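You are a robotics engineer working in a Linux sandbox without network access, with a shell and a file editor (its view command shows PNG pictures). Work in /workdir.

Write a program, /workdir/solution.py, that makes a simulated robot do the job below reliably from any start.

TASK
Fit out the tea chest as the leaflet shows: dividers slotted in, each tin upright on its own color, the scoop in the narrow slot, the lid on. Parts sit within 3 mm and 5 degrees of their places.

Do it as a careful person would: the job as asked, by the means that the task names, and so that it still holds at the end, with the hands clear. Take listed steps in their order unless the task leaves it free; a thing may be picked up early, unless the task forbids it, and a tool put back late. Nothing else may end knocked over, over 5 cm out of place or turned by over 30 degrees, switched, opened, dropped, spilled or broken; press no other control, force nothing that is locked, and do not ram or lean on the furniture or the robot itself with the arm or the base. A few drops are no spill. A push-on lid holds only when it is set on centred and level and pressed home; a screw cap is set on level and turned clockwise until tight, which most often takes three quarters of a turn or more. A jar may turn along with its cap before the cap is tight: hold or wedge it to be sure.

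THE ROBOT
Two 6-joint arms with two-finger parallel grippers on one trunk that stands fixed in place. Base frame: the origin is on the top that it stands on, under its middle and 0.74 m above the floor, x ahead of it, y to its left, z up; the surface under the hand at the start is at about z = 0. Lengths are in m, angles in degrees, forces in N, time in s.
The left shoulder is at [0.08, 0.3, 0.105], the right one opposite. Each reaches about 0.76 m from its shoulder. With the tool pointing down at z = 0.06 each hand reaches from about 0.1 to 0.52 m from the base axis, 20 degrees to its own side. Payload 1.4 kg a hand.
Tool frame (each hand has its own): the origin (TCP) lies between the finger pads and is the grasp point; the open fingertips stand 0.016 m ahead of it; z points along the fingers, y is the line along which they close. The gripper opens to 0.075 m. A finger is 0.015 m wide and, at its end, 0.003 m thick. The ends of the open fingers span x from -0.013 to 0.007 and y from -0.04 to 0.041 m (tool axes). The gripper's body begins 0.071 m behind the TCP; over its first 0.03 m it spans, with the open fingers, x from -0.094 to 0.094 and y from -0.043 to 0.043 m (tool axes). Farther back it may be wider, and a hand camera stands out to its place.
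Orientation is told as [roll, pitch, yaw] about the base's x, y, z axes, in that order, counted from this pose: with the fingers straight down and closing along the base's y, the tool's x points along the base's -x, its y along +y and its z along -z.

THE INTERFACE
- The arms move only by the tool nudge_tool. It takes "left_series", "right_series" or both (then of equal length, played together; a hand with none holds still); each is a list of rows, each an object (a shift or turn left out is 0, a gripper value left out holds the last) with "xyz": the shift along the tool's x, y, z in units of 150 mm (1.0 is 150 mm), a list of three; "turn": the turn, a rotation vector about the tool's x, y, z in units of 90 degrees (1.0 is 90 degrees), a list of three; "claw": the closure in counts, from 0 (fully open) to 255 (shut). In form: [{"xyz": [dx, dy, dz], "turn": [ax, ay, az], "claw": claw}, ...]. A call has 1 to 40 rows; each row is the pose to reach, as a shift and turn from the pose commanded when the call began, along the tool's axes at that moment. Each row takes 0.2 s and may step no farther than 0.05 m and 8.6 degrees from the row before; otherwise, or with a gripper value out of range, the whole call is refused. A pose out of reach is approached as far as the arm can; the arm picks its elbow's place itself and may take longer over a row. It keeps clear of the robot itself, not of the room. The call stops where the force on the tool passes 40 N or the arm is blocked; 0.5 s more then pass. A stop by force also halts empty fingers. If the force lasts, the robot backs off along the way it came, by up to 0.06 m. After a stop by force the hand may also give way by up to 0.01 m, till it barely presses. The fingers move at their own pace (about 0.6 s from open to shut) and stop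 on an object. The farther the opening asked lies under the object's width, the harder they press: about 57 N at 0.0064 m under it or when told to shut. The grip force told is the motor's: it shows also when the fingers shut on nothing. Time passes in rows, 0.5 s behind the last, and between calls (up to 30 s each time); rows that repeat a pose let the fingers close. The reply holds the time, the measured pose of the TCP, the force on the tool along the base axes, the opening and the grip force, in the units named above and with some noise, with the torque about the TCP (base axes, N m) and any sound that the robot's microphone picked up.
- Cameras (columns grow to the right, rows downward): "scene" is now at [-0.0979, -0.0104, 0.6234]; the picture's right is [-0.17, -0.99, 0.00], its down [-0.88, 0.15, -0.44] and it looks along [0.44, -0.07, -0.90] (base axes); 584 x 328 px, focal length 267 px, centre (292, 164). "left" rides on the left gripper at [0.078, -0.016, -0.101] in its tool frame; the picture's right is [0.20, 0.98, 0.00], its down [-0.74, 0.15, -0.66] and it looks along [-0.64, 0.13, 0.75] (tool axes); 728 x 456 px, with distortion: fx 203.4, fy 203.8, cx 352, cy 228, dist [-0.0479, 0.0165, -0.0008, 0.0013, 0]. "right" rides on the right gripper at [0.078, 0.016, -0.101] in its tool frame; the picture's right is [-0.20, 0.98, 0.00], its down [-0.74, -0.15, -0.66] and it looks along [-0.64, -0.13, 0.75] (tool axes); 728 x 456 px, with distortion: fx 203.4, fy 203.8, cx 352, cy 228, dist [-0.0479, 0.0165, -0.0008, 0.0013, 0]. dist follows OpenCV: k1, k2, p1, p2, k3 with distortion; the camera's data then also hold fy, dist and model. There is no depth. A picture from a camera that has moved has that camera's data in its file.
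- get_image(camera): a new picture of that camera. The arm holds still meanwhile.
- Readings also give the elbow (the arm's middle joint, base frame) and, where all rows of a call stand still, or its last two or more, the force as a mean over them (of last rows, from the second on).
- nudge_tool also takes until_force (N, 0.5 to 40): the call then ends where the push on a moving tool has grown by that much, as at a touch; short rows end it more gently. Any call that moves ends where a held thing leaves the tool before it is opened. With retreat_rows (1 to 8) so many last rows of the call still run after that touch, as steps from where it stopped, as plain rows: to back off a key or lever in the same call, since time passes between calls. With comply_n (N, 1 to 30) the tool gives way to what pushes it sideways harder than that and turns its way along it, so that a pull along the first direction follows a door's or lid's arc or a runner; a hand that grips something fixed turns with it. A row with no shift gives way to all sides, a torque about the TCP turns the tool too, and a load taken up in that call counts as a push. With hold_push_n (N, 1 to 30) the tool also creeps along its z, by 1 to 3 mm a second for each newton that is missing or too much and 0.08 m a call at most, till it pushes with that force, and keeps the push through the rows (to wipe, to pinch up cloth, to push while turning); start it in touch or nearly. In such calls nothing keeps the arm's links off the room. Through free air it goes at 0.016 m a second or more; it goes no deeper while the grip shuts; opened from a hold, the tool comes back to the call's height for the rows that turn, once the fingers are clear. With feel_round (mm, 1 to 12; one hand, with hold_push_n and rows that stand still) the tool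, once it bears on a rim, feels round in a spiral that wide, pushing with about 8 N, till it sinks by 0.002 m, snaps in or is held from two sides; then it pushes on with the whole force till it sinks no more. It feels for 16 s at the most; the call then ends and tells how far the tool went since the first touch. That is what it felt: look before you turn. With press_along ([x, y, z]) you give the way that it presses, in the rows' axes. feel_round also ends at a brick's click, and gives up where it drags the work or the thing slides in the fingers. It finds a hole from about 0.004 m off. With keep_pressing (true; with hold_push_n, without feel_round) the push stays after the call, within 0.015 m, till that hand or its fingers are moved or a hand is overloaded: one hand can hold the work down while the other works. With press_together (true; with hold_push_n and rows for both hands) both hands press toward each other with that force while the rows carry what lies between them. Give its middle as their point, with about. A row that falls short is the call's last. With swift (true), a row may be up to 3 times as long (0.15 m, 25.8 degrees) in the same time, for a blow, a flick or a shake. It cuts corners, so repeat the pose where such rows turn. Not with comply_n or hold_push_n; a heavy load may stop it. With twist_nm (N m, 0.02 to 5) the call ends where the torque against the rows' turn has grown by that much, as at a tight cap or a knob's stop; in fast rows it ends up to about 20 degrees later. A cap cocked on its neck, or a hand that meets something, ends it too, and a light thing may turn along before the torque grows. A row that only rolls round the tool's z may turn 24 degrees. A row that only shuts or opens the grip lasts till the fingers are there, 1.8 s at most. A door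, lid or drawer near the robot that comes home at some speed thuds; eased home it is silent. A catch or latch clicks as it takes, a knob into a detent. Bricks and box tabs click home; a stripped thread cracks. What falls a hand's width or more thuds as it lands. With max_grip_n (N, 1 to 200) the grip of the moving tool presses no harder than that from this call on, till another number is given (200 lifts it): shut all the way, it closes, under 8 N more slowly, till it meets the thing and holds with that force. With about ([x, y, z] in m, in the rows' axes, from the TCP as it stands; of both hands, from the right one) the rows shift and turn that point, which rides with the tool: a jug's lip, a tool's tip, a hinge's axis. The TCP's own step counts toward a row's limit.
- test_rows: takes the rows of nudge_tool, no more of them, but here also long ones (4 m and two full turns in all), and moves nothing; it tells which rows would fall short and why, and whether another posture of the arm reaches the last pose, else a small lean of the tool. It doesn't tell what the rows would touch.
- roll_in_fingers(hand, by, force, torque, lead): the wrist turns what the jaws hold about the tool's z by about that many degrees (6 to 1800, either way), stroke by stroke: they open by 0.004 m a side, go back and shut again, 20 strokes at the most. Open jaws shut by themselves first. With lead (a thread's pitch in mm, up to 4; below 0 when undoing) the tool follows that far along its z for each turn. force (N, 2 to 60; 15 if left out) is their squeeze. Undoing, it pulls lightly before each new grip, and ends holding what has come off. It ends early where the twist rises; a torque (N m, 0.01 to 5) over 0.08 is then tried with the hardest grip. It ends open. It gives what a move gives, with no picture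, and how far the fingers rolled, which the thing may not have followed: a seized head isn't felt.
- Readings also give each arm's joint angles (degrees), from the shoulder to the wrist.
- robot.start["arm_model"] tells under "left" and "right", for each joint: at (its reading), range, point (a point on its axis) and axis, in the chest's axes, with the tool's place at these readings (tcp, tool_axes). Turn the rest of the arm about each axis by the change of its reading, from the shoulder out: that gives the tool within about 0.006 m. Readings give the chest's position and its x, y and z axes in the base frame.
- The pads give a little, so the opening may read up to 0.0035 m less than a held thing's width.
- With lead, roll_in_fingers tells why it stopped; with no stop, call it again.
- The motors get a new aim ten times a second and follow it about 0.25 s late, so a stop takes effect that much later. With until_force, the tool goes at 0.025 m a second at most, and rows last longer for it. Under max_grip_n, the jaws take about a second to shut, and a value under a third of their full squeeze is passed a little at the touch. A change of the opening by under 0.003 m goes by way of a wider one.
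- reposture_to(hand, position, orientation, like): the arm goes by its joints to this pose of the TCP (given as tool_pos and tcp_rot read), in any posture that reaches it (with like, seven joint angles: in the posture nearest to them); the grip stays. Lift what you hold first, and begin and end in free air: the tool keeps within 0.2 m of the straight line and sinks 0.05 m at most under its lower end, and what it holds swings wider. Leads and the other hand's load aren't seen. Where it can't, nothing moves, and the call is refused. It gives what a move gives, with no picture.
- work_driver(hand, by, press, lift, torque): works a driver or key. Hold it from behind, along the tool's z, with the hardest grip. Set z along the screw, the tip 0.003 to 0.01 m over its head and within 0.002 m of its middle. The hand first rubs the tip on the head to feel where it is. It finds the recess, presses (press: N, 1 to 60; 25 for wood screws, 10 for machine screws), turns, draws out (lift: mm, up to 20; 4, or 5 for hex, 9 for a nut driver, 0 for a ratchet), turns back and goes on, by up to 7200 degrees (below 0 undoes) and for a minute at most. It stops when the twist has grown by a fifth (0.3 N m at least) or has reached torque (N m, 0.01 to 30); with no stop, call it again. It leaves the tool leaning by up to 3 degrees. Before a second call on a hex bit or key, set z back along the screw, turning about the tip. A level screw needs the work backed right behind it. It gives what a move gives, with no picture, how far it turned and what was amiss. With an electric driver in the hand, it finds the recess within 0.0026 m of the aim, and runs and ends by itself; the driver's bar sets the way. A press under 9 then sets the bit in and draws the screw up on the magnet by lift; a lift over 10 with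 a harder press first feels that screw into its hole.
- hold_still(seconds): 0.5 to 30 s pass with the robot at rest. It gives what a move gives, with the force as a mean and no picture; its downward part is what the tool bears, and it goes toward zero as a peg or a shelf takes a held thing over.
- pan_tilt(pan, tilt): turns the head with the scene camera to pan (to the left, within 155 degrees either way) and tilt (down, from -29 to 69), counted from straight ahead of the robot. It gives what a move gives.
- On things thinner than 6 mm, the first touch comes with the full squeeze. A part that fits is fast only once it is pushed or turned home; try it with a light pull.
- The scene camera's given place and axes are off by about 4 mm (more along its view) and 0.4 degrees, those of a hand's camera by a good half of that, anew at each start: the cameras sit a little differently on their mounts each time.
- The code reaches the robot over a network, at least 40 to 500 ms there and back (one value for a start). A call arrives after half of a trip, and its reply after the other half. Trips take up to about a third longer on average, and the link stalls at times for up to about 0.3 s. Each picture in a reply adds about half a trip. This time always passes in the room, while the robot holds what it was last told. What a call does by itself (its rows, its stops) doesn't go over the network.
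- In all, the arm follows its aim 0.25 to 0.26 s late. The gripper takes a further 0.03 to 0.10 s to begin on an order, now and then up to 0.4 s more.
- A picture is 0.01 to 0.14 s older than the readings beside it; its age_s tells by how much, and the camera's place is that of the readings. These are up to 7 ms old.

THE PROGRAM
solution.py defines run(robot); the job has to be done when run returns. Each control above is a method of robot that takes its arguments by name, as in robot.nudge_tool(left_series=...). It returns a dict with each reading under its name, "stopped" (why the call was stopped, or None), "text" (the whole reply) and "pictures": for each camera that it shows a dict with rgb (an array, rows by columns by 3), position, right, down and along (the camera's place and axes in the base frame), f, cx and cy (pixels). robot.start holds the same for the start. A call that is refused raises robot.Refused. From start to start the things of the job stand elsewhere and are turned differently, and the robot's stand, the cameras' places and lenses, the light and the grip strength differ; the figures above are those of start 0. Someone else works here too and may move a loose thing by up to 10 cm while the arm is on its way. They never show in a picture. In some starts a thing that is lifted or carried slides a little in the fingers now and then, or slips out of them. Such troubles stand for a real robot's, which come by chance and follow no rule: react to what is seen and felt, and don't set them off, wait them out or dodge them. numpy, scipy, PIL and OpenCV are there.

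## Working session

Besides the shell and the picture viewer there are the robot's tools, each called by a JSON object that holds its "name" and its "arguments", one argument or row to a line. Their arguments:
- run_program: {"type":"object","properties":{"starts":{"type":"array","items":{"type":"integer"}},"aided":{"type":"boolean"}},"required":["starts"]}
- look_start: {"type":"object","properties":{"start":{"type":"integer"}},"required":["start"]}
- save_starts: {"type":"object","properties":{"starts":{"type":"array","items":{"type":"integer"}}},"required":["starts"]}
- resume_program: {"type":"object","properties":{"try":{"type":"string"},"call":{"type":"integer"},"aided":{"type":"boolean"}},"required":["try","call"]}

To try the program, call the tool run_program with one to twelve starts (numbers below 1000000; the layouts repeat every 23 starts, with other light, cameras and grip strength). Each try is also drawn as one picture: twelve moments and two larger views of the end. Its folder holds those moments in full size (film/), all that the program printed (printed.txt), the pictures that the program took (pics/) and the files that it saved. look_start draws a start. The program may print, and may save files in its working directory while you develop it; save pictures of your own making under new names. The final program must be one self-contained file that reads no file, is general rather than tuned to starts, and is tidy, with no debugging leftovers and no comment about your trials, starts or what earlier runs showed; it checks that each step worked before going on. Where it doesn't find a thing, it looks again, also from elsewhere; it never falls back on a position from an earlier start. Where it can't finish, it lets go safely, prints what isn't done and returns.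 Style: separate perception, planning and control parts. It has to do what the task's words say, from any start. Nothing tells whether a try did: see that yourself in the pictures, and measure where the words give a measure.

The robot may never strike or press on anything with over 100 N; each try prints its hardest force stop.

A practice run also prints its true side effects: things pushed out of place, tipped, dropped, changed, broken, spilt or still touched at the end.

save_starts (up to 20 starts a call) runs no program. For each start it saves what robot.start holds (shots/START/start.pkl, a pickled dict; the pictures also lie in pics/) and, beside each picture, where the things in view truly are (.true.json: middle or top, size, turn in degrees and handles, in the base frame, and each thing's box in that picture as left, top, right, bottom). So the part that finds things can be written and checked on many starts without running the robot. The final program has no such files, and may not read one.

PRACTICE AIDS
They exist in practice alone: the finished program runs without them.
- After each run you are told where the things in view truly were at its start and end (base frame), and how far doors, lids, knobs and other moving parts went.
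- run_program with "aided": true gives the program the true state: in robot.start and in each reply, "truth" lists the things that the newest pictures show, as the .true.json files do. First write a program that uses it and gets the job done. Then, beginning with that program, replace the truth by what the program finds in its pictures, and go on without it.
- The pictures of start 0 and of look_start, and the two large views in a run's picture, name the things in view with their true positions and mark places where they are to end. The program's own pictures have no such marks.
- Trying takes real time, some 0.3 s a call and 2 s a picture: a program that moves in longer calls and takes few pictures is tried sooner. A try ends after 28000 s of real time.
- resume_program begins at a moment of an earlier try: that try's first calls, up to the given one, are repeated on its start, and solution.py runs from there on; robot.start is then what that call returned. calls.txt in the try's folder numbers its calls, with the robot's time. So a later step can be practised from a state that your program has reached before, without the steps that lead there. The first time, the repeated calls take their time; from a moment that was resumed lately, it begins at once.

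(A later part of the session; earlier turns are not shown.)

```bash
cd /workdir; cat src/0_head.py src/1_parts.py src/1b_things.py
```

```text
"""Fits out the tea chest: dividers, tins, scoop and lid, in the leaflet's order.

The scene camera finds the things roughly.  Every grasp and every fit is then steered by a hand
camera, which measures the part and the chest in the same picture, so that the errors of the
arm's readings drop out.  Poses are 4 x 4 matrices in the base frame; lengths are in metres.
"""
from collections import namedtuple
from functools import cached_property

import cv2
import numpy as np
from scipy.spatial.transform import Rotation

# ======================================================================================
# Geometry
# ======================================================================================

X, Y, Z = np.eye(3)
DEG = np.pi / 180
TOOL_DOWN = np.diag([-1.0, 1.0, -1.0])


def pose(rotation=None, position=None):
    result = np.eye(4)
    if rotation is not None:
        result[:3, :3] = rotation
    if position is not None:
        result[:3, 3] = position
    return result


def turn(vector):
    """Rotation matrix of a rotation vector."""
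    return Rotation.from_rotvec(vector).as_matrix()


def turn_of(frame):
    """Rotation vector of a pose."""
    return Rotation.from_matrix(frame[:3, :3]).as_rotvec()


def upright(x=0.0, y=0.0, z=0.0, yaw=0.0):
    c, s = np.cos(yaw), np.sin(yaw)
    return np.array([[c, -s, 0, x], [s, c, 0, y], [0, 0, 1, z], [0, 0, 0, 1.0]])


def yaw_of(frame):
    return np.arctan2(frame[1, 0], frame[0, 0])


def lean_of(frame):
    """Angle between a pose's z axis and the vertical."""
    return np.arccos(np.clip(frame[2, 2], -1, 1))


def inverse(frame):
    return pose(frame[:3, :3].T, -frame[:3, :3].T @ frame[:3, 3])


def carry(frame, points):
    """Points given in a frame, expressed in that frame's parent."""
    return np.asarray(points) @ frame[:3, :3].T + frame[:3, 3]


def shifted(frame, offset):
    return pose(frame[:3, :3], frame[:3, 3] + offset)


def blend(start, end, share):
    """The pose that lies a share of the way from start to end."""
    rotation = start[:3, :3] @ turn(share * turn_of(inverse(start) @ end))
    return pose(rotation, start[:3, 3] + share * (end[:3, 3] - start[:3, 3]))


def gap_between(a, b):
    """Distance and angle between two poses."""
    return np.linalg.norm(a[:3, 3] - b[:3, 3]), np.linalg.norm(turn_of(inverse(a) @ b))


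def nearest_rotation(matrix):
    u, _, v = np.linalg.svd(matrix)
    return u @ v


def grid(xs, ys, zs):
    return np.stack(np.meshgrid(xs, ys, zs, indexing="ij"), -1).reshape(-1, 3).astype(float)


def circle(radius, z, count=48):
    angles = np.arange(count) * 2 * np.pi / count
    return np.stack([radius * np.cos(angles), radius * np.sin(angles), np.full(count, z)], 1)


def box(x0, x1, y0, y1, z0, z1):
    return np.sort([[x0, y0, z0], [x1, y1, z1]], 0)


def corners(solid):
    return grid(*solid.T)


def ramp(values, low, high):
    return np.clip((values - low) / (high - low), 0, 1)

# ======================================================================================
# What the things look like.  Each has its origin in the middle of its foot.
# ======================================================================================

FLOOR, LEDGE, RIM = 0.008, 0.039, 0.046      # heights in the chest
PITCH, CELLS_Y, SLOT_Y = 0.057, 0.022, -0.0608
TIN_RADIUS, TIN_HEIGHT = 0.0235, 0.060
DIVIDER_HEIGHT, DIVIDER_HALF = 0.038, 0.0025
REST_PITCH, REST_TOP = 0.036, 0.008
LID_TOP, KNOB_TOP, KNOB_RADIUS = 0.0415, 0.064, 0.011
HANDLE_HALF, HANDLE_TOP = 0.0065, 0.016

# The leaflet's cells, as (column, row), in the order of its steps.
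CELLS = {"blue": (1, 1), "green": (0, 1), "red": (-1, 1),
         "black": (1, -1), "purple": (0, -1), "yellow": (-1, -1)}

# Mixes of red, green and blue (relative to the table) in which a thing stands out.  Those of the
# colours are zero or less for the table, for steel and for white.
PALE = np.array([1, 1, 1]) / 3
TINTS = {"red": np.array([0.9, -0.5, -0.4]), "green": np.array([-0.85, 1.0, -0.2]),
         "blue": np.array([-0.9, 0.0, 0.66]), "yellow": np.array([0.4, 0.4, -0.8]),
         "purple": np.array([0.2, -1.0, 0.68]), "black": -PALE,
         "scoop": np.array([1.0, 0.1, -1.1])}


def cell_centre(colour):
    column, row = CELLS[colour]
    return np.array([column * PITCH, CELLS_Y + row * PITCH / 2])


def line(start, end, side, tint=PALE, signed=True, spacing=0.004):
    """Samples of a straight edge: place, direction, the side on which the tint is stronger
    (if signed), tint and that flag, one row each."""
    start, end = np.array(start, float), np.array(end, float)
    length = np.linalg.norm(end - start)
    along = (end - start) / length
    count = int(length / spacing) + 1
    trim = min(0.0015, length / 3)
    steps = np.linspace(trim, length - trim, count) if count > 1 else np.array([length / 2])
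    rest = np.tile(np.r_[along, side, tint, signed], (count, 1))
    return np.hstack([start + steps[:, None] * along, rest])


def rectangle(x, y, z, half_x, half_y, tint=PALE, signed=True):
    """A level outline whose inside has more of the tint."""
    return np.vstack(
        [line([x - half_x, y + s * half_y, z], [x + half_x, y + s * half_y, z], -s * Y, tint, signed)
         for s in (-1, 1)] +
        [line([x + s * half_x, y - half_y, z], [x + s * half_x, y + half_y, z], -s * X, tint, signed)
         for s in (-1, 1)])


def ring(radius, z, tint, side=None, count=48):
    """A level circle that has more of the tint inside, or on the given side."""
    out = circle(1, 0, count)
    sides = -out if side is None else np.tile(side, (count, 1))
    return np.hstack([circle(radius, z, count), np.cross(Z, out), sides,
                      np.tile(np.r_[tint, 1], (count, 1))])


def rounded_block(x0, x1, half_y, z0, z1, corner, bevel):
    """Points on a block with round corners and softened upper and lower edges."""
    points = []
    for angle in np.linspace(0, np.pi / 2, 4):
        inset, rise = bevel * (1 - np.sin(angle)), bevel * (1 - np.cos(angle))
        for z in (z0 + rise, z1 - rise):
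            rim = circle(corner - inset, z, 24)
            rim[:, 0] += np.where(rim[:, 0] > 0, x1 - corner, x0 + corner)
            rim[:, 1] += np.where(rim[:, 1] > 0, half_y - corner, corner - half_y)
            points.append(rim)
    return np.vstack(points)


class Shape:
    """A thing's look: fixed edges, rounded lumps (points, tint) whose outlines depend on the
    view, and the boxes that hide its edges."""

    def __init__(self, edges=(), lumps=(), solids=()):
        self.edges = np.vstack([np.zeros((0, 13)), *edges])
        self.lumps = list(lumps)
        self.solids = np.array(solids).reshape(-1, 2, 3)

    def moved(self, frame):
        """The same shape set into another by a pose that turns it by quarter turns only."""
        edges = self.edges.copy()
        edges[:, :3] = carry(frame, edges[:, :3])
        edges[:, 3:6] = edges[:, 3:6] @ frame[:3, :3].T
        edges[:, 6:9] = edges[:, 6:9] @ frame[:3, :3].T
        return Shape([edges], [(carry(frame, points), tint) for points, tint in self.lumps],
                     [np.sort(carry(frame, solid), 0) for solid in self.solids])

    def __add__(self, other):
        return Shape([self.edges, other.edges], self.lumps + other.lumps,
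                     [*self.solids, *other.solids])


def chest_shape(filled=()):
    """The chest; the patches of the filled cells are covered."""
    inner, back, front, groove = 0.0832, 0.0767, -0.0327, 0.003
    lip_x, lip_y, slot_x, slot_half = 0.0899, 0.0834, 0.0874, 0.0201
    top = RIM - 0.0004
    edges = [rectangle(0, 0, top, lip_x, lip_y),
             rectangle(0, 0, LEDGE, 0.095, 0.0885, -PALE),
             rectangle(0, 0, 0, 0.095, 0.0885, -PALE),
             rectangle(0, SLOT_Y, top, slot_x, slot_half, -PALE)]
    for colour in CELLS:
        if colour not in filled:
            edges += [rectangle(*cell_centre(colour), FLOOR, 0.0222, 0.0222),
                      rectangle(*cell_centre(colour), FLOOR, 0.0195, 0.0195, -PALE)]
    walls = [(s * X, s * inner * X, Y, [front, CELLS_Y, back]) for s in (-1, 1)]
    walls += [(s * Y, y * Y, X, [-inner, -PITCH / 2, PITCH / 2, inner])
              for s, y in ((1, back), (-1, front))]
    for out, face, along, stops in walls:
        for i, (a, b) in enumerate(zip(stops, stops[1:])):
            a, b = a + groove * (i > 0), b - groove * (i < len(stops) - 2)
            edges.append(line(face + a * along + top * Z, face + b * along + top * Z, out))
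        for stop in stops[1:-1]:
            for s in (-1, 1):
                mouth = face + (stop + s * groove) * along + top * Z
                edges += [line(mouth, mouth + 0.004 * out, s * along),
                          line(mouth, mouth - 0.033 * Z, s * along)]
    solids = [box(-0.095, 0.095, -0.0885, 0.0885, 0, FLOOR),
              box(-lip_x, lip_x, back, lip_y, 0, top),
              box(-lip_x, lip_x, SLOT_Y + slot_half, front, 0, top),
              box(-lip_x, lip_x, -lip_y, SLOT_Y - slot_half, 0, top)]
    for s in (-1, 1):
        solids += [box(s * inner, s * lip_x, front, lip_y, 0, top),
                   box(s * slot_x, s * lip_x, -lip_y, lip_y, 0, top),
                   box(s * lip_x, s * 0.095, -0.0885, 0.0885, 0, LEDGE),
                   box(-0.095, 0.095, s * lip_y, s * 0.0885, 0, LEDGE)]
    return Shape(edges, solids=solids)


def divider_shape(half_length, top_notches=(), bottom_notches=()):
    """On top, a darker strip of end grain shows at each end and beside each notch."""
    half, top, notch, grain = DIVIDER_HALF, DIVIDER_HEIGHT, 0.0029, 0.00125

    def pieces(notches):
        stops = [-half_length] + [x + s * notch for x in notches for s in (-1, 1)] + [half_length]
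        return list(zip(stops[::2], stops[1::2]))

    def across(x, side):
        return line([x, -half, top], [x, half, top], side * X, spacing=0.002)

    edges, solids = [], [box(-half_length, half_length, -half, half, top / 2 - 0.001, top / 2 + 0.001)]
    for a, b in pieces(top_notches):
        edges += [line([a, s * half, top], [b, s * half, top], -s * Y, spacing=0.002) for s in (-1, 1)]
        edges += [across(x + s * inset, s) for x, s in ((a, 1), (b, -1)) for inset in (0, grain)]
        solids.append(box(a, b, -half, half, top / 2, top))
    for a, b in pieces(bottom_notches):
        edges += [line([a, s * half, 0], [b, s * half, 0], Z, signed=False) for s in (-1, 1)]
        solids.append(box(a, b, -half, half, 0, top / 2))
    for x in bottom_notches:
        edges += [across(x + s * (notch + inset), s * side) for s in (-1, 1) for inset, side in ((0, -1), (grain, 1))]
    return Shape(edges, solids=solids)


def rest_shape():
    edges = [rectangle(0, 0, z, 0.055, 0.05, -PALE) for z in (0.001, REST_TOP - 0.001)]
    return Shape(edges, solids=[box(-0.055, 0.055, -0.05, 0.05, 0, REST_TOP - 0.001)])


def tin_shape(colour):
    tint, band, body = TINTS[colour], 0.0442, 0.0233
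    cap = np.vstack([circle(TIN_RADIUS, band), circle(TIN_RADIUS, TIN_HEIGHT)])
    can = np.vstack([circle(body, 0.0046), circle(body, band + 0.002)])
    core = [box(-x, x, -y, y, 0, TIN_HEIGHT - 0.001) for x, y, _ in circle(TIN_RADIUS + 0.0004, 0, 32)[1:8]]
    return Shape([ring(0.0221, TIN_HEIGHT, tint), ring(TIN_RADIUS, band, tint, -Z)],
                 [(can, tint), (cap, None)], core)


def scoop_shape():
    tint = TINTS["scoop"]
    handle = rounded_block(-0.075, 0.034, HANDLE_HALF, 0, HANDLE_TOP, 0.004, 0.003)
    bowl = rounded_block(0.028, 0.075, 0.015, 0, 0.018, 0.01, 0.002)
    return Shape(lumps=[(handle, tint), (bowl, tint)])


def lid_shape():
    edges = [rectangle(0, 0, LID_TOP, 0.0713, 0.0648),
             rectangle(0, 0, 0.04, 0.095, 0.0885, -PALE, signed=False),
             rectangle(0, 0, 0, 0.095, 0.0885, -PALE)]
    return Shape(edges, solids=[box(-0.095, 0.095, -0.0885, 0.0885, 0, 0.04)])


# A pattern lists likenesses, each with a weight and the spots where it is expected.


def frame_spots(half_x, half_y, z, count=9):
    xs, ys = np.linspace(-half_x, half_x, count), np.linspace(-half_y, half_y, count)
    return np.vstack([grid(xs, [-half_y, half_y], [z]), grid([-half_x, half_x], ys[1:-1], [z])])


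def chest_pattern(filled=()):
    pattern = [("bright", 0.6, frame_spots(0.087, 0.081, RIM)),
               ("bright", 0.2, grid(np.linspace(-0.07, 0.07, 8), [-0.0367], [RIM])),
               ("bright", -0.6, frame_spots(0.094, 0.088, LEDGE + 0.002)),
               ("bright", -0.2, grid(np.linspace(-0.07, 0.07, 8), [SLOT_Y], [RIM]))]
    for colour in CELLS:
        spots = circle(0.016, FLOOR + TIN_HEIGHT * (colour in filled), 8)
        pattern.append((colour, 0.17, spots + np.r_[cell_centre(colour), 0]))
    return pattern


def rest_pattern(rows):
    """The rest with dividers in it, each given by its half length and its y."""
    top = REST_TOP + DIVIDER_HEIGHT
    tops = np.vstack([grid(np.arange(0.004 - half, half, 0.009), [y], [top]) for half, y in rows])
    ends = np.vstack([grid([-half - 0.014, -half - 0.007, half + 0.007, half + 0.014], [y], [top])
                      for half, y in rows])
    return [("bright", 1.3, tops), ("bright", -1.0, np.vstack([tops + 0.008 * Y, tops - 0.008 * Y])),
            ("bright", -0.3, ends), ("maple", 0.2, tops),
            ("walnut", 0.3, grid(np.linspace(-0.048, 0.048, 6), [-0.046, -0.018, 0.018, 0.046], [REST_TOP]))]


def tin_pattern(colour):
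    """A tin's top: a white label between two segments of its colour."""
    label = grid(np.linspace(-0.013, 0.013, 5), [-0.002, 0.002], [TIN_HEIGHT])
    segments = np.vstack([grid([-0.009, 0, 0.009], [-0.014, 0.014], [TIN_HEIGHT]),
                          grid([0], [-0.018, 0.018], [TIN_HEIGHT])])
    contrast = {"black": 0.7, "yellow": 0.1}.get(colour, 0.3)
    return [("bright", contrast, label), ("bright", -contrast, segments), (colour, 1.1 - contrast, segments),
            (colour, -0.3, label), (colour, -0.4, circle(0.03, TIN_HEIGHT, 12))]


def scoop_pattern():
    handle, bowl = np.arange(-0.07, 0.025, 0.008), np.arange(0.04, 0.07, 0.007)
    flanks = grid(handle, [-0.015, 0.015], [0.008])
    around = np.vstack([grid(bowl, [-0.025, 0.025], [0.008]), grid([-0.085, 0.085], [-0.004, 0, 0.004], [0.008])])
    return [("warm", 0.9, grid(handle, [-0.002, 0.002], [0.012])), ("warm", -0.9, flanks),
            ("warm", 0.55, grid(bowl, [-0.011, 0, 0.011], [0.012])), ("warm", -0.55, around),
            ("table", 0.25, grid(handle, [-0.025, 0.025], [0]))]


def lid_pattern():
    inlay, border = frame_spots(0.066, 0.0595, LID_TOP), frame_spots(0.077, 0.0705, LID_TOP)
    return [("bright", 0.6, inlay), ("bright", -0.6, border), ("maple", 0.2, inlay), ("walnut", 0.3, border),
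            ("walnut", 0.2, frame_spots(0.089, 0.0825, 0.04))]


def leaflet_pattern():
    def on_sheet(ys, zs):
        spots = grid([0], ys, zs)
        return spots + 0.5 * spots[:, 2:] * X

    across, up = np.linspace(-0.18, 0.18, 12), np.linspace(0.02, 0.16, 6)
    return [("white", 0.4, on_sheet(across, [0.012])), ("white", -0.4, grid([-0.012], across, [0])),
            ("white", 0.6, on_sheet([-0.2, -0.19, 0.19, 0.2], up)),
            ("white", -0.6, on_sheet([-0.232, -0.222, 0.222, 0.232], up))]


# A finger's section at several depths along the tool: (z, thickness, least x, greatest x).
FINGER = [(0.016, 0.003, -0.008, 0.007), (-0.010, 0.0058, -0.027, 0.008),
          (-0.050, 0.023, -0.062, 0.009), (-0.072, 0.025, -0.094, 0.009)]
HAND_BODY = box(-0.094, 0.012, -0.047, 0.047, -0.105, -0.065)
HAND_MOTOR = box(-0.078, -0.010, -0.034, 0.034, -0.20, -0.105)
HAND_CAMERA = box(0.062, 0.100, -0.036, 0.036, -0.125, -0.088)


def finger_pieces(opening):
    """The corner points of the convex pieces of both fingers, in the tool frame."""
    pieces = []
    for side in (-1, 1):
        sections = [grid([x0, x1], [side * opening / 2, side * (opening / 2 + thick)], [z])
                    for z, thick, x0, x1 in FINGER]
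        pieces += [np.vstack(pair) for pair in zip(sections, sections[1:])]
    return pieces


def finger_shape(side):
    """The outline of the open fingers as the camera of that hand sees it."""
    lines = [([-0.0432, 0.0376, -0.046], [-0.0076, 0.0376, 0.016], Y),
             ([-0.0424, -0.0374, -0.0362], [-0.0069, -0.0374, 0.012], -Y),
             ([-0.002, 0.0277, -0.0706], [-0.002, 0.0013, -0.0706], -Z)]
    for s in (-1, 1):
        lines += [([0.007, s * 0.0424, -0.009], [0.007, s * 0.0604, -0.053], -s * Y),
                  ([0.007, s * 0.04, 0.0098], [0.007, s * 0.04285, -0.006], -s * Y)]
    mirror = np.array([1, -side, 1])
    return Shape([line(mirror * a, mirror * b, mirror * dark, -PALE, spacing=0.002) for a, b, dark in lines])


def finger_points(opening):
    depths = [0.016, 0.012, 0.008, 0.004, 0, -0.005, -0.01, -0.016, -0.023, -0.031, -0.04, -0.05, -0.06]
    table = np.array(FINGER[::-1])
    points = []
    for z in depths:
        thick, x0, x1 = (np.interp(z, table[:, 0], column) for column in table.T[1:])
        ys = np.outer([-1, 1], [opening / 2, opening / 2 + thick]).ravel()
        points.append(grid(np.linspace(x0, x1, 4), ys, [z]))
    return np.vstack(points)


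def hull_points(solid, spacing):
    """Points on the faces of a box."""
    points = grid(*[np.linspace(a, b, int(np.ceil((b - a) / spacing)) + 1) for a, b in solid.T])
    return points[np.isclose(points[:, None], solid).any((1, 2))]


HAND_POINTS = np.vstack([hull_points(solid, 0.04) for solid in (HAND_BODY, HAND_MOTOR, HAND_CAMERA)])
ARM_RADIUS = 0.035


def block(solid, rounding=0.0):
    """A box with rounded upright edges, as middle, half sizes and that radius."""
    return np.r_[solid.mean(0), np.ptp(solid, axis=0) / 2, rounding]


def post(radius, z0, z1):
    return block(box(-radius, radius, -radius, radius, z0, z1), radius)


TRUNK = [(upright(), np.array([post(0.025, 0, 0.7), post(0.045, 0, 0.05)]))] + [
    (upright(0.06, y), np.array([post(0.042, 0, 0.14), block(box(-0.036, 0.036, -0.1, 0.1, -0.01, 0.004))]))
    for y in (-0.3, 0.3)]

# ======================================================================================
# The things of the job
# ======================================================================================


class Thing:
    """Something on the table.  What stands in it (parts with their seats) moves along with it.

    A search for its pattern tries the given yaws, and is sure of it from the given score on.
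    """

    yaws, sure, errors = np.radians(range(0, 360, 4)), 0.85, (0.0005, 0.3 * DEG)
    turns, lookalikes = (0,), (0,)
    name = shape = pattern = blocks = None

    def __init__(self):
        self.pose = None
        self.contents = {}
        self.refuted = []      # places where it was sought in vain

    def move_to(self, frame):
        self.pose = frame
        for part, seat in self.contents.items():
            part.pose = None if frame is None else frame @ seat

    def alike(self, frame):
        """Of the poses that look like the given one, the one turned most like the thing's."""
        return max((frame @ upright(yaw=yaw) for yaw in self.turns), key=lambda f: f[:3, 0] @ self.pose[:3, 0])

    def bodies(self, frame):
        """Points on each of the thing's blocks."""
        return [carry(frame, row[:3] + (np.vstack([circle(row[6], z, 12) for z in (-row[5], 0, row[5])]) if row[6]
                                        else hull_points(np.array([-row[3:6], row[3:6]]), 0.02)))
                for row in self.blocks]

    def outline(self, frame):
        return np.vstack(self.bodies(frame))


class Chest(Thing):
    name, errors = "chest", (0.0006, 0.25 * DEG, 0.0006, 0.15 * DEG)
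    blocks = np.array([block(solid) for solid in chest_shape().solids])

    @property
    def filled(self):
        return [part.colour for part in self.contents if isinstance(part, Tin)]

    @property
    def shape(self):
        return sum((part.shape.moved(seat) for part, seat in self.contents.items() if isinstance(part, Divider)),
                   chest_shape(self.filled))

    @property
    def pattern(self):
        return chest_pattern(self.filled)


class Rest(Thing):
    name, yaws, errors = "divider rest", np.radians(range(0, 360, 2)), (0.001, 0.5 * DEG)
    blocks = np.array([block(box(-0.055, 0.055, -0.05, 0.05, 0, 0.02))])

    @property
    def shape(self):
        return sum((part.shape.moved(seat) for part, seat in self.contents.items()), rest_shape())

    @property
    def pattern(self):
        return rest_pattern([(part.half_length, seat[1, 3]) for part, seat in self.contents.items()])


class Leaflet(Thing):
    name, yaws, pattern = "leaflet", np.radians(range(-12, 13, 3)), leaflet_pattern()
    blocks = np.array([block(box(0.5 * z, 0.19, -0.21, 0.21, z, z + 0.03)) for z in np.arange(0, 0.26, 0.03)])


class Part(Thing):
    """A thing that goes into the chest, where it sinks by its depth into its seat.

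    It looks the same after each of its turns.  The fingers come to it with the given opening and
    find it that wide.  Play is how well it must be lined up to go in; give is how far it may lie
    from where the fingers took it (shifts and turns in the tool's axes).
    """

    turns, depth, jitter, rise, relay_cost = (0, np.pi), RIM - FLOOR, 0.8, 0.045, 2.5
    give = np.array([0.004, 0.00005, 0.004, 0.05 * DEG, 5 * DEG, 0.05 * DEG])
    leeway = np.array([0.002, 0.002, 0.0002, 0.2 * DEG, 0.2 * DEG, 2 * DEG])
    seat = width = opening = play = None

    def is_home(self, error):
        """Whether the part is near enough to its seat, given its pose counted from there."""
        distance, angle = gap_between(error, upright())
        return distance < 0.0023 and angle < 3 * DEG

    def set_grips(self, x, z, yaws, tilts):
        """Tool poses with their costs.  The middle of the fingers' last 16 mm is at (x, 0, z);
        the hand's camera is toward the yaw, and the fingers point that way by the tilt."""
        self.grips = np.array([upright(x, 0, z, yaw * DEG) @ pose(turn(tilt * DEG * Y) @ np.diag([1.0, -1, -1]))
                               @ pose(position=-0.008 * Z) for yaw in yaws for tilt in tilts])
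        self.grip_costs = [(tilt / (24 if tilt > 0 else 16)) ** 2 for _ in yaws for tilt in tilts]


class Divider(Part):
    width, opening, play, aimed, jitter = 2 * DIVIDER_HALF, 0.028, (0.0011, 0.0007), (0.0025, 0.0025), 0.3
    relay_cost = 12
    leeway = np.array([0.002, 0.001, 0.0001, DEG, 0.05 * DEG, DEG])

    def __init__(self, name, half_length, grip_x, seat, **notches):
        super().__init__()
        self.name, self.half_length, self.seat = name, half_length, seat
        self.shape = divider_shape(half_length, **notches)
        self.blocks = np.array([block(box(-half_length, half_length, -DIVIDER_HALF, DIVIDER_HALF,
                                          0, DIVIDER_HEIGHT))])
        self.set_grips(grip_x, DIVIDER_HEIGHT - 0.009, [0], range(-24, 37, 6))


class Tin(Part):
    width, opening, play, aimed = 2 * TIN_RADIUS, 0.068, (0.0015, 0.0015), (0.0013, 0.0013)
    turns, yaws, errors = tuple(np.radians(range(0, 360, 15))), np.radians(range(0, 180, 15)), (0.0015, 1.5 * DEG)
    blocks = np.array([post(TIN_RADIUS, 0, TIN_HEIGHT)])

    def __init__(self, colour):
        super().__init__()
        self.name, self.colour, self.seat = colour + " tin", colour, upright(*cell_centre(colour), FLOOR)
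        self.shape, self.pattern = tin_shape(colour), tin_pattern(colour)
        self.set_grips(0, TIN_HEIGHT - 0.009, [0], range(-12, 49, 6))


class Scoop(Part):
    name, shape, pattern, sure = "scoop", scoop_shape(), scoop_pattern(), 0.91
    width, opening, play, aimed = 2 * HANDLE_HALF, 0.036, (0.002, 0.002), (0.0013, 0.0015)
    turns, seat, errors, rise = (0,), upright(0, SLOT_Y, FLOOR), (0.002, 3 * DEG), 0.072
    blocks = np.array([block(box(-0.075, 0.03, -HANDLE_HALF, HANDLE_HALF, 0, HANDLE_TOP)),
                       block(box(0.028, 0.075, -0.015, 0.015, 0, 0.018))])

    def __init__(self):
        super().__init__()
        self.set_grips(0, 0.011, [0, 180], range(-12, 31, 6))


class Lid(Part):
    name, shape, pattern, sure = "lid", lid_shape(), lid_pattern(), 0.95
    width, opening, play = 2 * KNOB_RADIUS, 0.05, (0.0008, 0.0008)
    yaws, seat, depth = np.radians(range(0, 180, 4)), upright(0, 0, LEDGE), FLOOR + TIN_HEIGHT - LEDGE
    lookalikes, relay_cost = (0, np.pi / 2), 6
    give = np.array([0.003, 0.001, 0.003, 2 * DEG, 3 * DEG, 3 * DEG])
    blocks = np.array([block(box(-0.095, 0.095, -0.0885, 0.0885, 0, LID_TOP)), post(KNOB_RADIUS, LID_TOP, KNOB_TOP)])

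    def __init__(self):
        super().__init__()
        self.set_grips(0, KNOB_TOP - 0.009, range(0, 180, 30), range(-8, 33, 8))

    def is_home(self, error):
        """A lid that lies level and below the top of the lip is held in place by it."""
        return error[2, 3] < 0.0025 and lean_of(error) < 1.3 * DEG and np.hypot(*error[:2, 3]) < 0.005


class Workplace:
    """All things, as far as their places are known."""

    def __init__(self):
        self.chest, self.rest, self.leaflets = Chest(), Rest(), []
        self.dividers = [Divider("long divider", 0.086, 0, upright(0, CELLS_Y, FLOOR),
                                 top_notches=(-PITCH / 2, PITCH / 2))]
        self.dividers += [Divider(f"{order} short divider", 0.0575, -0.024,
                                  upright(s * PITCH / 2, CELLS_Y, FLOOR, np.pi / 2), bottom_notches=(0,))
                          for order, s in (("first", -1), ("second", 1))]
        self.rest.contents = {part: upright(0, (1 - i) * REST_PITCH, REST_TOP)
                              for i, part in enumerate(self.dividers)}
        self.tins = [Tin(colour) for colour in CELLS]
        self.scoop, self.lid = Scoop(), Lid()
        self.parts = self.dividers + self.tins + [self.scoop, self.lid]

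    def others(self, skip=None):
        """The things whose places are known."""
        return [thing for thing in (self.chest, self.rest, *self.leaflets, *self.parts)
                if thing is not skip and thing.pose is not None]

    def obstacles(self, skip=None):
        return [(thing.pose, thing.blocks) for thing in self.others(skip)]

    def holder(self, part):
        """The chest or the rest that a part stands in, else the part itself."""
        return next((thing for thing in (self.chest, self.rest) if part in thing.contents), part)
```

```bash
cd /workdir; cat src/2_perception.py src/2b_eyes.py
```

```text
# ======================================================================================
# Perception
# ======================================================================================

Fit = namedtuple("Fit", "pose support points")


class View:
    """A picture with its camera.  Its colours are counted relative to the table's."""

    TABLE = grid(np.arange(0.0, 0.52, 0.008), np.arange(-0.6, 0.6, 0.008), [0.0])

    def __init__(self, picture):
        axes = np.array([picture["right"], picture["down"], picture["along"]], float).T
        self.pose = pose(nearest_rotation(axes), picture["position"])
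        self.focal = np.array([picture["f"], picture.get("fy", picture["f"])], float)
        self.centre = np.array([picture["cx"], picture["cy"]], float)
        self.distortion = picture.get("dist", [0.0] * 5)
        self.rgb = cv2.GaussianBlur(np.asarray(picture["rgb"], np.float32), (0, 0), 0.6)
        self.size = np.array(self.rgb.shape[1::-1])
        self.blocked = np.zeros(self.rgb.shape[:2], np.uint8)
        self._maps = {}

    def rays(self, points):
        """Undistorted picture coordinates of points, and their depths."""
        local = carry(inverse(self.pose), points)
        return local[..., :2] / np.maximum(local[..., 2:], 1e-3), local[..., 2]

    def pixels(self, points):
        flat = np.clip(self.rays(points)[0], -4, 4)
        x, y = flat[..., 0], flat[..., 1]
        k1, k2, p1, p2, k3 = self.distortion
        r2 = x * x + y * y
        gain = 1 + r2 * (k1 + r2 * (k2 + r2 * k3))
        bent = np.stack([x * gain + 2 * p1 * x * y + p2 * (r2 + 2 * x * x),
                         y * gain + p1 * (r2 + 2 * y * y) + 2 * p2 * x * y], -1)
        return bent * self.focal + self.centre

    def shows(self, points, blocked=None):
        """Which points lie in the picture and aren't behind something that was marked."""
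        pixels = np.rint(self.pixels(points)).astype(int)
        inside = ((pixels >= 3) & (pixels < self.size - 3)).all(-1) & (self.rays(points)[1] > 0.02)
        pixels = np.clip(pixels, 0, self.size - 1)
        blocked = self.blocked if blocked is None else blocked
        return inside & (blocked[pixels[..., 1], pixels[..., 0]] == 0)

    def apart(self, shape, a, b):
        """By how many pixels a shape's edges differ between two poses, on average."""
        points = np.vstack([shape.edges, lump_outlines(self, shape, a)])[:, :3]
        points = points[self.shows(carry(a, points))]
        gaps = np.linalg.norm(self.pixels(carry(a, points)) - self.pixels(carry(b, points)), axis=1)
        return gaps.mean() if len(gaps) else 0.0

    def covered(self, bodies, margin=2):
        """The blocked pixels, together with those near the outlines of convex bodies."""
        blocked = self.blocked.copy()
        for points in bodies:
            points = points[self.rays(points)[1] > 0.005]
            if len(points) < 3:
                continue
            hull = points[cv2.convexHull(self.rays(points)[0].astype(np.float32), returnPoints=False)[:, 0]]
            shares = np.linspace(0, 1, 6, endpoint=False)[:, None]
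            rim = hull[:, None] + shares * (np.roll(hull, -1, 0) - hull)[:, None]
            outline = np.clip(self.pixels(rim.reshape(-1, 3)), -4000, 4000).round().astype(np.int32)
            cv2.fillPoly(blocked, [outline], 1)
            cv2.polylines(blocked, [outline], True, 1, 2 * margin + 1)
        return blocked

    def block_hand(self, tool, opening, margin=4):
        pieces = finger_pieces(opening) + [corners(HAND_BODY), corners(HAND_MOTOR)]
        self.blocked = self.covered([carry(tool, piece) for piece in pieces], margin)

    @cached_property
    def relative(self):
        spots = np.rint(self.pixels(self.TABLE[self.shows(self.TABLE)])).astype(int)
        colours = self.rgb[spots[:, 1], spots[:, 0]] if len(spots) > 50 else self.rgb.reshape(-1, 3)
        return (self.rgb + 8) / (np.median(colours, 0).astype(np.float32) + 8)

    def likeness(self, name):
        """A picture of how much each pixel looks like a colour or a material."""
        if not self._maps:
            logs = np.log(self.relative)
            a, b, light = logs[..., 0] - logs[..., 1], logs[..., 2] - logs[..., 1], logs.mean(2)
            neutral = ramp(a, 0.06, -0.01) * ramp(a, -0.32, -0.22) * ramp(b, -0.02, 0.06) * ramp(b, 0.42, 0.3)
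            self._maps = {
                "red": ramp(a, 0.25, 0.5) * ramp(b, 0.45, 0.3),
                "green": ramp(a, -0.2, -0.4) * ramp(b, 0.12, -0.02),
                "blue": ramp(b - a, 0.45, 0.75) * ramp(a, 0.0, -0.15) * ramp(b, 0.1, 0.25),
                "yellow": ramp(b, -0.3, -0.55) * ramp(a, 0.25, 0.15) * ramp(a, -0.25, -0.15),
                "purple": ramp(b, 0.28, 0.5) * ramp(a, -0.02, 0.1),
                "black": neutral * ramp(light, -0.2, -0.45),
                "bright": ramp(light, -0.6, 0.4),
                "white": neutral * ramp(light, -0.2, 0.1),
                "warm": ramp(a - b, -0.15, 0.45) * ramp(a, 0.45, 0.3) * ramp(a, -0.3, -0.15),
                "walnut": ramp(a, 0.03, 0.12) * ramp(light, -0.15, -0.4) * ramp(a, 0.55, 0.4),
                "maple": ramp(light, -0.1, 0.25) * ramp(b, 0.05, -0.03) * ramp(b, -0.35, -0.25)
                * ramp(a, 0.14, 0.08) * ramp(a, -0.14, -0.08),
                "table": ramp(np.hypot(a, b), 0.16, 0.08) * ramp(light, -0.6, -0.35),
            }
        return self._maps[name]


def hidden_by(solids, points, eye, slack=0.0004):
    """Which points are hidden from the eye by boxes."""
    if not len(solids) or not len(points):
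        return np.zeros(len(points), bool)
    way = eye - points
    way = np.where(np.abs(way) < 1e-9, 1e-9, way)[:, None]
    a = (solids[:, 0] + slack - points[:, None]) / way
    b = (solids[:, 1] - slack - points[:, None]) / way
    enter, leave = np.minimum(a, b).max(2), np.maximum(a, b).min(2)
    return ((leave > np.maximum(enter, 0)) & (enter < 1)).any(1)


def lump_outlines(view, shape, frame, spacing=0.003):
    """Edge samples along the outer outline of a shape's lumps, in the shape's frame."""
    hulls = []
    for points, _ in shape.lumps:
        flat = view.rays(carry(frame, points))[0].astype(np.float32)
        order = cv2.convexHull(flat, returnPoints=False)[:, 0]
        hulls.append((points[order], flat[order]))
    found = [np.zeros((0, 13))]
    for i, (points, tint) in enumerate(shape.lumps):
        if tint is None:
            continue
        rim = np.vstack([hulls[i][0], hulls[i][0][:1]])
        lengths = np.linalg.norm(np.diff(rim, axis=0), axis=1)
        ends = np.cumsum(lengths)
        marks = np.arange(spacing / 2, ends[-1], spacing)
        piece = np.searchsorted(ends, marks)
        along = (rim[piece + 1] - rim[piece]) / lengths[piece, None]
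        places = rim[piece + 1] - (ends[piece] - marks)[:, None] * along
        keep = np.ones(len(places), bool)
        flat = view.rays(carry(frame, places))[0]
        for other, (_, outline) in enumerate(hulls):
            if other != i:
                keep &= [cv2.pointPolygonTest(outline, (float(x), float(y)), True) < -0.008 for x, y in flat]
        found.append(np.hstack([places, along, points.mean(0) - places,
                                np.tile(np.r_[tint, 1], (len(places), 1))])[keep])
    return np.vstack(found)


def match_edges(view, edges, frame, radius):
    """Looks across each edge sample for the edge in the picture.  Gives the pixel found, the
    edge's normal there and its contrast."""
    places = carry(frame, edges[:, :3])
    here = view.pixels(places)
    tangent = view.pixels(places + 1e-4 * edges[:, 3:6] @ frame[:3, :3].T) - here
    length = np.linalg.norm(tangent, axis=1, keepdims=True)
    tangent /= length + 1e-12
    normal = tangent[:, ::-1] * [-1, 1]
    side = view.pixels(places + 1e-4 * edges[:, 6:9] @ frame[:3, :3].T) - here
    normal *= np.where((side * normal).sum(1) < 0, -1, 1)[:, None]

    steps = np.arange(-radius - 1, radius + 1.01, 0.5)
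    profile = 0
    for offset in (-1, 0, 1):
        spots = ((here + offset * tangent)[:, None] + steps[:, None] * normal[:, None]).astype(np.float32)
        profile = profile + cv2.remap(view.relative, spots, None, cv2.INTER_CUBIC) / 3
    profile = np.einsum("nsc,nc->ns", profile, edges[:, 9:12])
    profile = np.where(edges[:, 9:12].max(1, keepdims=True) > 0, np.maximum(profile, 0), profile)
    slope, steps = profile[:, 2:] - profile[:, :-2], steps[1:-1]
    slope = np.where(edges[:, 12:] > 0, slope, np.abs(slope))
    peak = (slope[:, 1:-1] >= slope[:, :-2]) & (slope[:, 1:-1] > slope[:, 2:])
    merit = np.sqrt(np.maximum(slope[:, 1:-1], 0)) * np.exp(-0.5 * (steps[1:-1] / radius) ** 2)
    best, rows = np.argmax(merit * peak, 1) + 1, np.arange(len(edges))
    a, b, c = slope[rows, best - 1], slope[rows, best], slope[rows, best + 1]
    offsets = steps[best] + 0.25 * np.clip((a - c) / np.minimum(a - 2 * b + c, -1e-9), -1, 1)
    return here + offsets[:, None] * normal, normal, b * peak[rows, best - 1]


def fit_shape(view, shape, guess, spread, radii=(6, 4, 2.5, 1.5, 1.5), pivot=None, start=None,
              blocked=None, walls=None):
    """Moves a shape till its edges lie on those in the picture.

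    spread holds how far it may be from the guess (three shifts, three turns, in the axes of the
    pivot); start is the first such offset to try; walls, a pose with boxes, may hide edges.
    The support of the result is the share of the visible edges that were found in place, with
    those that run along each of the shape's axes counting alike.
    """
    pivot = guess if pivot is None else pivot
    stiffness = np.diag(1 / np.square(spread))
    offset = np.zeros(6) if start is None else np.array(start, float)
    link, eye = inverse(pivot) @ guess, view.pose[:3, 3]

    def placed():
        return pivot @ pose(turn(offset[3:]), offset[:3]) @ link

    for radius in radii:
        frame = placed()
        edges = shape.edges[~hidden_by(shape.solids, shape.edges[:, :3], carry(inverse(frame), eye))]
        edges = np.vstack([edges, lump_outlines(view, shape, frame)])
        places = carry(frame, edges[:, :3])
        seen = view.shows(places, blocked)
        if walls is not None:
            back = inverse(walls[0])
            seen &= ~hidden_by(walls[1], carry(back, places), carry(back, eye))
        if seen.sum() < 12:
            return Fit(guess, 0.0, 0)
        edges, places = edges[seen], places[seen]
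        found, normal, contrast = match_edges(view, edges, frame, radius)
        trust = ramp(contrast, 0.015, 0.1)
        here = view.pixels(places)
        pull = np.stack([((view.pixels(places + 1e-5 * axis) - here) * normal).sum(1) / 1e-5
                         for axis in pivot[:3, :3].T], 1)
        arms = carry(inverse(pivot), places) - offset[:3]
        jacobian = np.hstack([pull, np.cross(arms, pull)])
        misfit = ((here - found) * normal).sum(1)
        for scale in (0.8, 0.5, 0.35, 0.35):
            weight = trust / (1 + (misfit / (scale * radius)) ** 2) ** 2 / (0.3 * radius) ** 2
            change = -np.linalg.solve(jacobian.T @ (jacobian * weight[:, None]) + stiffness,
                                      jacobian.T @ (weight * misfit) + stiffness @ offset)
            offset += change
            misfit += jacobian @ change
    agreeing = (np.abs(misfit) < 0.7) & (contrast > 0.03)
    runs = np.abs(edges[:, 3:6]).argmax(1)
    return Fit(placed(), np.average(agreeing, weights=np.minimum(1, 30 / np.bincount(runs)[runs])), agreeing.sum())


def scan(view, pattern, area, step, yaws, count=3, blocked=None, taken=()):
    """Slides a pattern over an area of the table (least and greatest x and y).  A pattern lists
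    likenesses, each with a weight and the spots where it's expected.  Gives the best scores
    with their poses, away from the places that are taken by obstacles."""
    pad = int(max(np.hypot(*points.T[:2]).max() for _, _, points in pattern) / step) + 2
    xs, ys = (np.arange(low - pad * step, high + (pad + 0.5) * step, step) for low, high in area)
    sights, layers = {}, []
    for name, weight, points in pattern:
        levels = np.round(points[:, 2] / 0.002) * 0.002
        for z in np.unique(levels):
            if z not in sights:
                plane = grid(xs, ys, [z]).reshape(len(xs), len(ys), 3)
                sights[z] = view.pixels(plane).astype(np.float32), view.shows(plane, blocked)
            layer = np.where(sights[z][1], cv2.remap(view.likeness(name), sights[z][0], None, cv2.INTER_LINEAR),
                             np.float32(0.3))
            layers.append((layer * np.float32(weight / len(points)), points[levels == z]))
    rows, columns = len(xs) - 2 * pad, len(ys) - 2 * pad
    scores = np.zeros((len(yaws), rows, columns), np.float32)
    for score, yaw in zip(scores, yaws):
        for layer, points in layers:
            for i, j in np.rint(carry(upright(yaw=yaw), points)[:, :2] / step).astype(int) + pad:
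                score += layer[i:i + rows, j:j + columns]
    room = distance_to(taken, grid(xs[pad:-pad], ys[pad:-pad], [0.004])).reshape(rows, columns)
    scores[:, room < 0.012] = -np.inf
    peaks, near = [], int(0.012 / step) + 1
    for _ in range(count):
        k, i, j = np.unravel_index(scores.argmax(), scores.shape)
        peaks.append((float(scores[k, i, j]), upright(xs[i + pad], ys[j + pad], 0, yaws[k])))
        alike = np.cos(np.asarray(yaws) - yaws[k]) > np.cos(25 * DEG)
        scores[alike, max(i - near, 0):i + near, max(j - near, 0):j + near] = -np.inf
    return peaks


TABLE_AREA = ((0.0, 0.72), (-0.78, 0.75))

# Ways in which a part may have slid in the fingers: along the tool's x and z, and in pitch.
SLIDES = [(0, 0, 0), (0, 0.005, 0), (0, 0, 7), (0, 0, -7), (0.005, 0, 0), (-0.005, 0, 0), (0, -0.004, 0),
          (0, 0.005, 7), (0, 0.005, -7), (0, 0.01, 0), (0, 0, 14), (0, 0, -14)]
# Shifts that help a fit off edges which only look like the right ones.
STEPS = [(0, 0), (0.007, 0), (-0.007, 0), (0.014, 0), (-0.014, 0), (0, 0.007), (0, -0.007)]


def around(frame, reach):
    return [(middle - reach, middle + reach) for middle in frame[:2, 3]]


def merit(fit):
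    return fit.points * fit.support ** 2


def stood_up(frame, height):
    """The upright pose on the table that keeps a thing's point at that height in place."""
    return upright(*carry(frame, height * Z)[:2], 0, yaw_of(frame))


class Calibration:
    """A Kalman filter for the offsets of an arm's joint readings, and for the chest's x, y and yaw
    as that arm finds them.  It learns from things that stand level on the table, and from seeing
    the same chest out of different postures."""

    DRIFT = np.diag(np.r_[np.radians([0.01, 0.04, 0.04, 0.1, 0.1, 0.04]), 0.0002, 0.0002, 0.05 * DEG] ** 2)

    def __init__(self, linkage):
        self.linkage, self.state = linkage, np.zeros(9)
        self.doubt = np.diag(np.r_[np.radians([0.7, 1, 1, 2, 2, 3.5]), 1, 1, 1] ** 2)

    @property
    def offsets(self):
        return self.state[:6]

    @property
    def chest(self):
        return upright(*self.state[6:8], 0, self.state[8])

    def expect_chest(self, frame, reach):
        self.state[6:] = *frame[:2, 3], yaw_of(frame)
        self.doubt[6:], self.doubt[:, 6:] = 0, 0
        self.doubt[6:, 6:] = np.diag(np.square([reach, reach, reach / 0.4]))

    def learn(self, reading, in_tool, errors):
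        """Takes in a thing's pose in the tool frame.  The errors are those of its height and lean,
        and for the chest also those of its place and yaw."""
        def misfit(state):
            seen = self.linkage.tool(reading + state[:6]) @ in_tool
            yaw = yaw_of(upright(yaw=-state[8]) @ seen)
            return np.r_[seen[2, 3], seen[:2, 2], carry(seen, RIM * Z)[:2] - state[6:8], yaw][:len(noise)]

        noise = np.diag(np.repeat(errors, [1, 2, 2, 1][:len(errors)]) ** 2)
        self.doubt += self.DRIFT
        for _ in range(2):
            now = misfit(self.state)
            slopes = np.array([misfit(self.state + 1e-4 * unit) - now for unit in np.eye(9)]).T / 1e-4
            spread = slopes @ self.doubt @ slopes.T + noise
            if now[3:] @ np.linalg.solve(spread[3:, 3:], now[3:]) < 18:
                gain = self.doubt @ slopes.T @ np.linalg.inv(spread)
                self.state = self.state - gain @ now
                self.doubt -= gain @ slopes @ self.doubt
                break
            self.expect_chest(self.linkage.tool(reading + self.offsets) @ in_tool, 0.1)


class Eyes:
    """Takes pictures, finds the things in them and keeps the workplace up to date."""

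    def __init__(self, robot, arms, workplace):
        self.robot, self.arms, self.workplace = robot, arms, workplace
        self.mounts = {side: self.find_mount(arm) for side, arm in arms.items()}
        self.overview = None

    def picture(self, camera):
        return View(self.robot.get_image(camera=camera)["pictures"][camera])

    def find_mount(self, arm):
        """Measures where the camera sits on the hand, by the open fingers in its picture."""
        view = View(self.robot.start["pictures"][arm.name])
        view.relative = np.log(view.relative)      # the fingers are dark
        fit = fit_shape(view, finger_shape(arm.side), arm.tool, [0.002] * 3 + [0.25 * DEG] * 3,
                        (8, 5, 3, 2, 1.5), view.pose)
        return inverse(fit.pose if fit.support > 0.5 else arm.tool) @ view.pose

    def block_robot(self, view, skip=None):
        bodies = [np.vstack([circle(0.042, z, 12) for z in (0, 0.03)]),
                  np.vstack([circle(0.018, z, 12) for z in (0, 0.42)])]
        for arm in self.arms.values():
            if arm is not skip:
                bodies += arm.linkage.bodies(arm.joints, arm.width)
            if arm.part is not None:
                bodies += arm.part.bodies(arm.tool @ arm.held)
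        view.blocked = view.covered(bodies, 1)

    def scene_view(self, pan):
        self.robot.pan_tilt(pan=pan, tilt=57)
        view = self.picture("scene")
        self.block_robot(view)
        return view

    def hand_view(self, arm):
        view = self.picture(arm.name)
        view.pose = arm.tool @ self.mounts[arm.side]
        view.block_hand(arm.tool, arm.width)
        return view

    def is_held(self, thing):
        return any(thing is arm.part for arm in self.arms.values())

    # ---- finding things roughly

    def sightings(self, view, thing, area=TABLE_AREA, step=0.003, count=1, blocked=None):
        """The best scores of a thing's pattern, with their poses, where no other thing stands."""
        taken = [(other.pose, other.blocks) for other in self.workplace.others(thing)
                 if other not in thing.contents and not self.is_held(other)]
        return scan(view, thing.pattern, area, step, thing.yaws, count, blocked, taken)

    def best_sighting(self, view, thing):
        """Like sightings, for the whole table; places that were tried in vain count for less."""
        return max(((score - 0.2 * sum(gap_between(frame, place)[0] < 0.03 for place in thing.refuted), frame)
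                    for score, frame in self.sightings(view, thing, count=1 + 4 * len(thing.refuted))),
                   key=lambda sighting: sighting[0])

    def find_leaflets(self, view):
        avoid = []
        for _ in range(3):
            leaflet = Leaflet()
            score, leaflet.pose = scan(view, leaflet.pattern, ((0.3, 0.65), (-1.0, 1.1)), 0.005, leaflet.yaws,
                                       1, taken=avoid)[0]
            if score > 0.35:
                self.workplace.leaflets.append(leaflet)
                avoid.append((leaflet.pose, np.array([block(box(-0.4, 0.4, -0.42, 0.42, 0, 0.1))])))

    def keep_overview(self, view):
        """Keeps a scene picture, with the known things marked, to tell where the table is bare."""
        view.blocked = view.covered([thing.outline(thing.pose) for thing in self.workplace.others()], 4)
        self.overview = view

    def is_bare(self, points):
        view = self.overview
        spots = np.rint(view.pixels(points[view.shows(points)])).astype(int)
        return (view.likeness("table")[spots[:, 1], spots[:, 0]] < 0.4).sum() < 0.2 * len(points)

    def check_neighbours(self, view, thing):
        """Looks whether the loose things near a thing still stand where they did."""
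        for other in self.workplace.others(thing):
            near = np.linalg.norm(other.pose[:2, 3] - thing.pose[:2, 3]) < 0.25
            if near and not self.is_held(other) and self.workplace.holder(other) is other \
                    and not isinstance(other, Leaflet):
                score, frame = self.sightings(view, other, around(other.pose, 0.12))[0]
                if score > other.sure and gap_between(frame, other.pose)[0] > 0.007:
                    other.move_to(other.alike(frame))

    # ---- measuring them

    def hiding(self, view, thing):
        """The pixels in which a thing may be hidden by others."""
        eye, holder, bodies = view.pose[:3, 3], self.workplace.holder(thing), []
        for other in self.workplace.others(thing):
            nearer = np.linalg.norm(other.pose[:2, 3] - eye[:2]) < np.linalg.norm(thing.pose[:2, 3] - eye[:2])
            if other is holder or other in holder.contents:
                if isinstance(other, Tin) and (nearer or not isinstance(thing, Tin)):
                    bodies.append(carry(other.pose, np.vstack([circle(TIN_RADIUS, z, 16)
                                                               for z in (0.035, TIN_HEIGHT)])))
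            elif self.is_held(other) or nearer:
                bodies += other.bodies(other.pose)
        return view.covered(bodies, 3)

    def in_sight(self, arm, tool, thing):
        """How many of a thing's edge samples the camera would see past the hand and its load."""
        view = View(self.robot.start["pictures"][arm.name])
        view.pose = tool @ self.mounts[arm.side]
        view.block_hand(tool, arm.width)
        view.blocked = view.covered(arm.part.bodies(tool @ arm.held), 3)
        places = thing.shape.edges[:, :3]
        return view.shows(carry(thing.pose, places[places[:, 2] > LEDGE - 0.001])).sum()

    def measure(self, view, thing, reach):
        """The best fit of a thing's shape, within a reach of the place where it is thought to be."""
        blocked, shape = self.hiding(view, thing), thing.shape

        def best_fit(guesses):
            return max((fit_shape(view, shape, guess, [0.006] * 3 + [2 * DEG] * 3, blocked=blocked)
                        for guess in guesses), key=merit)

        if not reach:
            return best_fit([thing.pose])
        sightings = self.sightings(view, thing, around(thing.pose, reach), 0.002, 5, blocked)
        fit = best_fit([thing.pose] + [frame for score, frame in sightings if score > 0.5 * thing.sure])
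        fit = best_fit([fit.pose @ upright(*step, yaw=yaw) for step in STEPS for yaw in thing.lookalikes])
        return fit._replace(pose=thing.alike(fit.pose))

    def locate(self, arm, view, thing):
        """Measures a thing that stands on the table, and with it the arm's errors.  Gives the
        thing's pose as seen, which is exact with respect to the hand."""
        fit = Fit(thing.pose, 0, 0)
        for reach in (0, 0.04, 0.13):
            fit = max(fit, self.measure(view, thing, reach), key=merit)
            distance, angle = gap_between(fit.pose, thing.pose)
            if fit.support > (0.6 if distance < 0.003 else 0.7):
                break
        enough = 0.45 if distance < 0.005 and angle < 10 * DEG else 0.58
        if fit.support < enough or fit.points < 20 or lean_of(fit.pose) > 9 * DEG:
            raise Lost(thing)
        in_tool = inverse(arm.tool) @ fit.pose
        arm.calibration.learn(arm.reading, in_tool, thing.errors)
        view.pose = arm.tool @ self.mounts[arm.side]
        if arm.part is not None:
            arm.part.pose = arm.tool @ arm.held
        thing.move_to(stood_up(arm.tool @ in_tool, RIM))
        return arm.tool @ in_tool

    def locate_within(self, view, part, holder, seen):
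        """Measures a part that stands in the chest or the rest, which was seen at a pose."""
        guess = seen @ inverse(holder.pose) @ part.pose
        fit = fit_shape(view, part.shape, guess, part.leeway, (4, 2.5, 1.5, 1.5), blocked=self.hiding(view, part),
                        walls=(seen, holder.shape.solids))
        view.items.append((part.shape, inverse(view.pose) @ fit.pose))  #DBG
        e = inverse(seen @ holder.contents[part]) @ fit.pose  #DBG
        print(f"    [{view.name}] {part.name} within sup {fit.support:.2f} n {fit.points}", (e[:3, 3] * 1000).round(2), np.degrees(turn_of(e)).round(1))  #DBG
        return fit

    def locate_part(self, arm, view, part):
        """Measures a part wherever it stands.  Gives its pose and that of its holder, as seen."""
        holder = self.workplace.holder(part)
        if holder is part:
            return (self.locate(arm, view, part),) * 2
        if isinstance(part, Lid):
            frame = arm.calibration.chest
            fit = max((self.measure(view, part, reach) for reach in (0, 0.01)), key=merit)
        else:
            frame = self.locate(arm, view, holder)
            fit = self.locate_within(view, part, holder, frame)
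        if fit.support < 0.4:
            raise Lost(holder)
        part.pose = holder.pose @ inverse(frame) @ fit.pose
        return fit.pose, frame

    def locate_held(self, arm, view):
        """Looks whether the part has slid in the fingers, and if so measures it anew."""
        part, chest = arm.part, self.workplace.chest
        before, walls = arm.tool @ arm.held, (chest.pose, chest.shape.solids)
        fit = fit_shape(view, part.shape, before, 0.05 * part.give, (1.5,), arm.tool, walls=walls)
        slid = max((fit_shape(view, part.shape, before, part.give, (4, 2.5, 1.5, 1.5), arm.tool,
                              np.array([x, 0, z, 0, pitch * DEG, 0]), walls=walls)
                    for x, z, pitch in SLIDES[:1 if fit.support > 0.62 else None]), key=merit)
        if slid.support > fit.support + 0.13 and view.apart(part.shape, before, slid.pose) > part.jitter:
            fit, arm.held = slid, inverse(arm.tool) @ slid.pose
        part.pose = arm.tool @ arm.held
        if fit.support < 0.3:
            raise Setback(f"the {part.name} can't be seen in the fingers")
```

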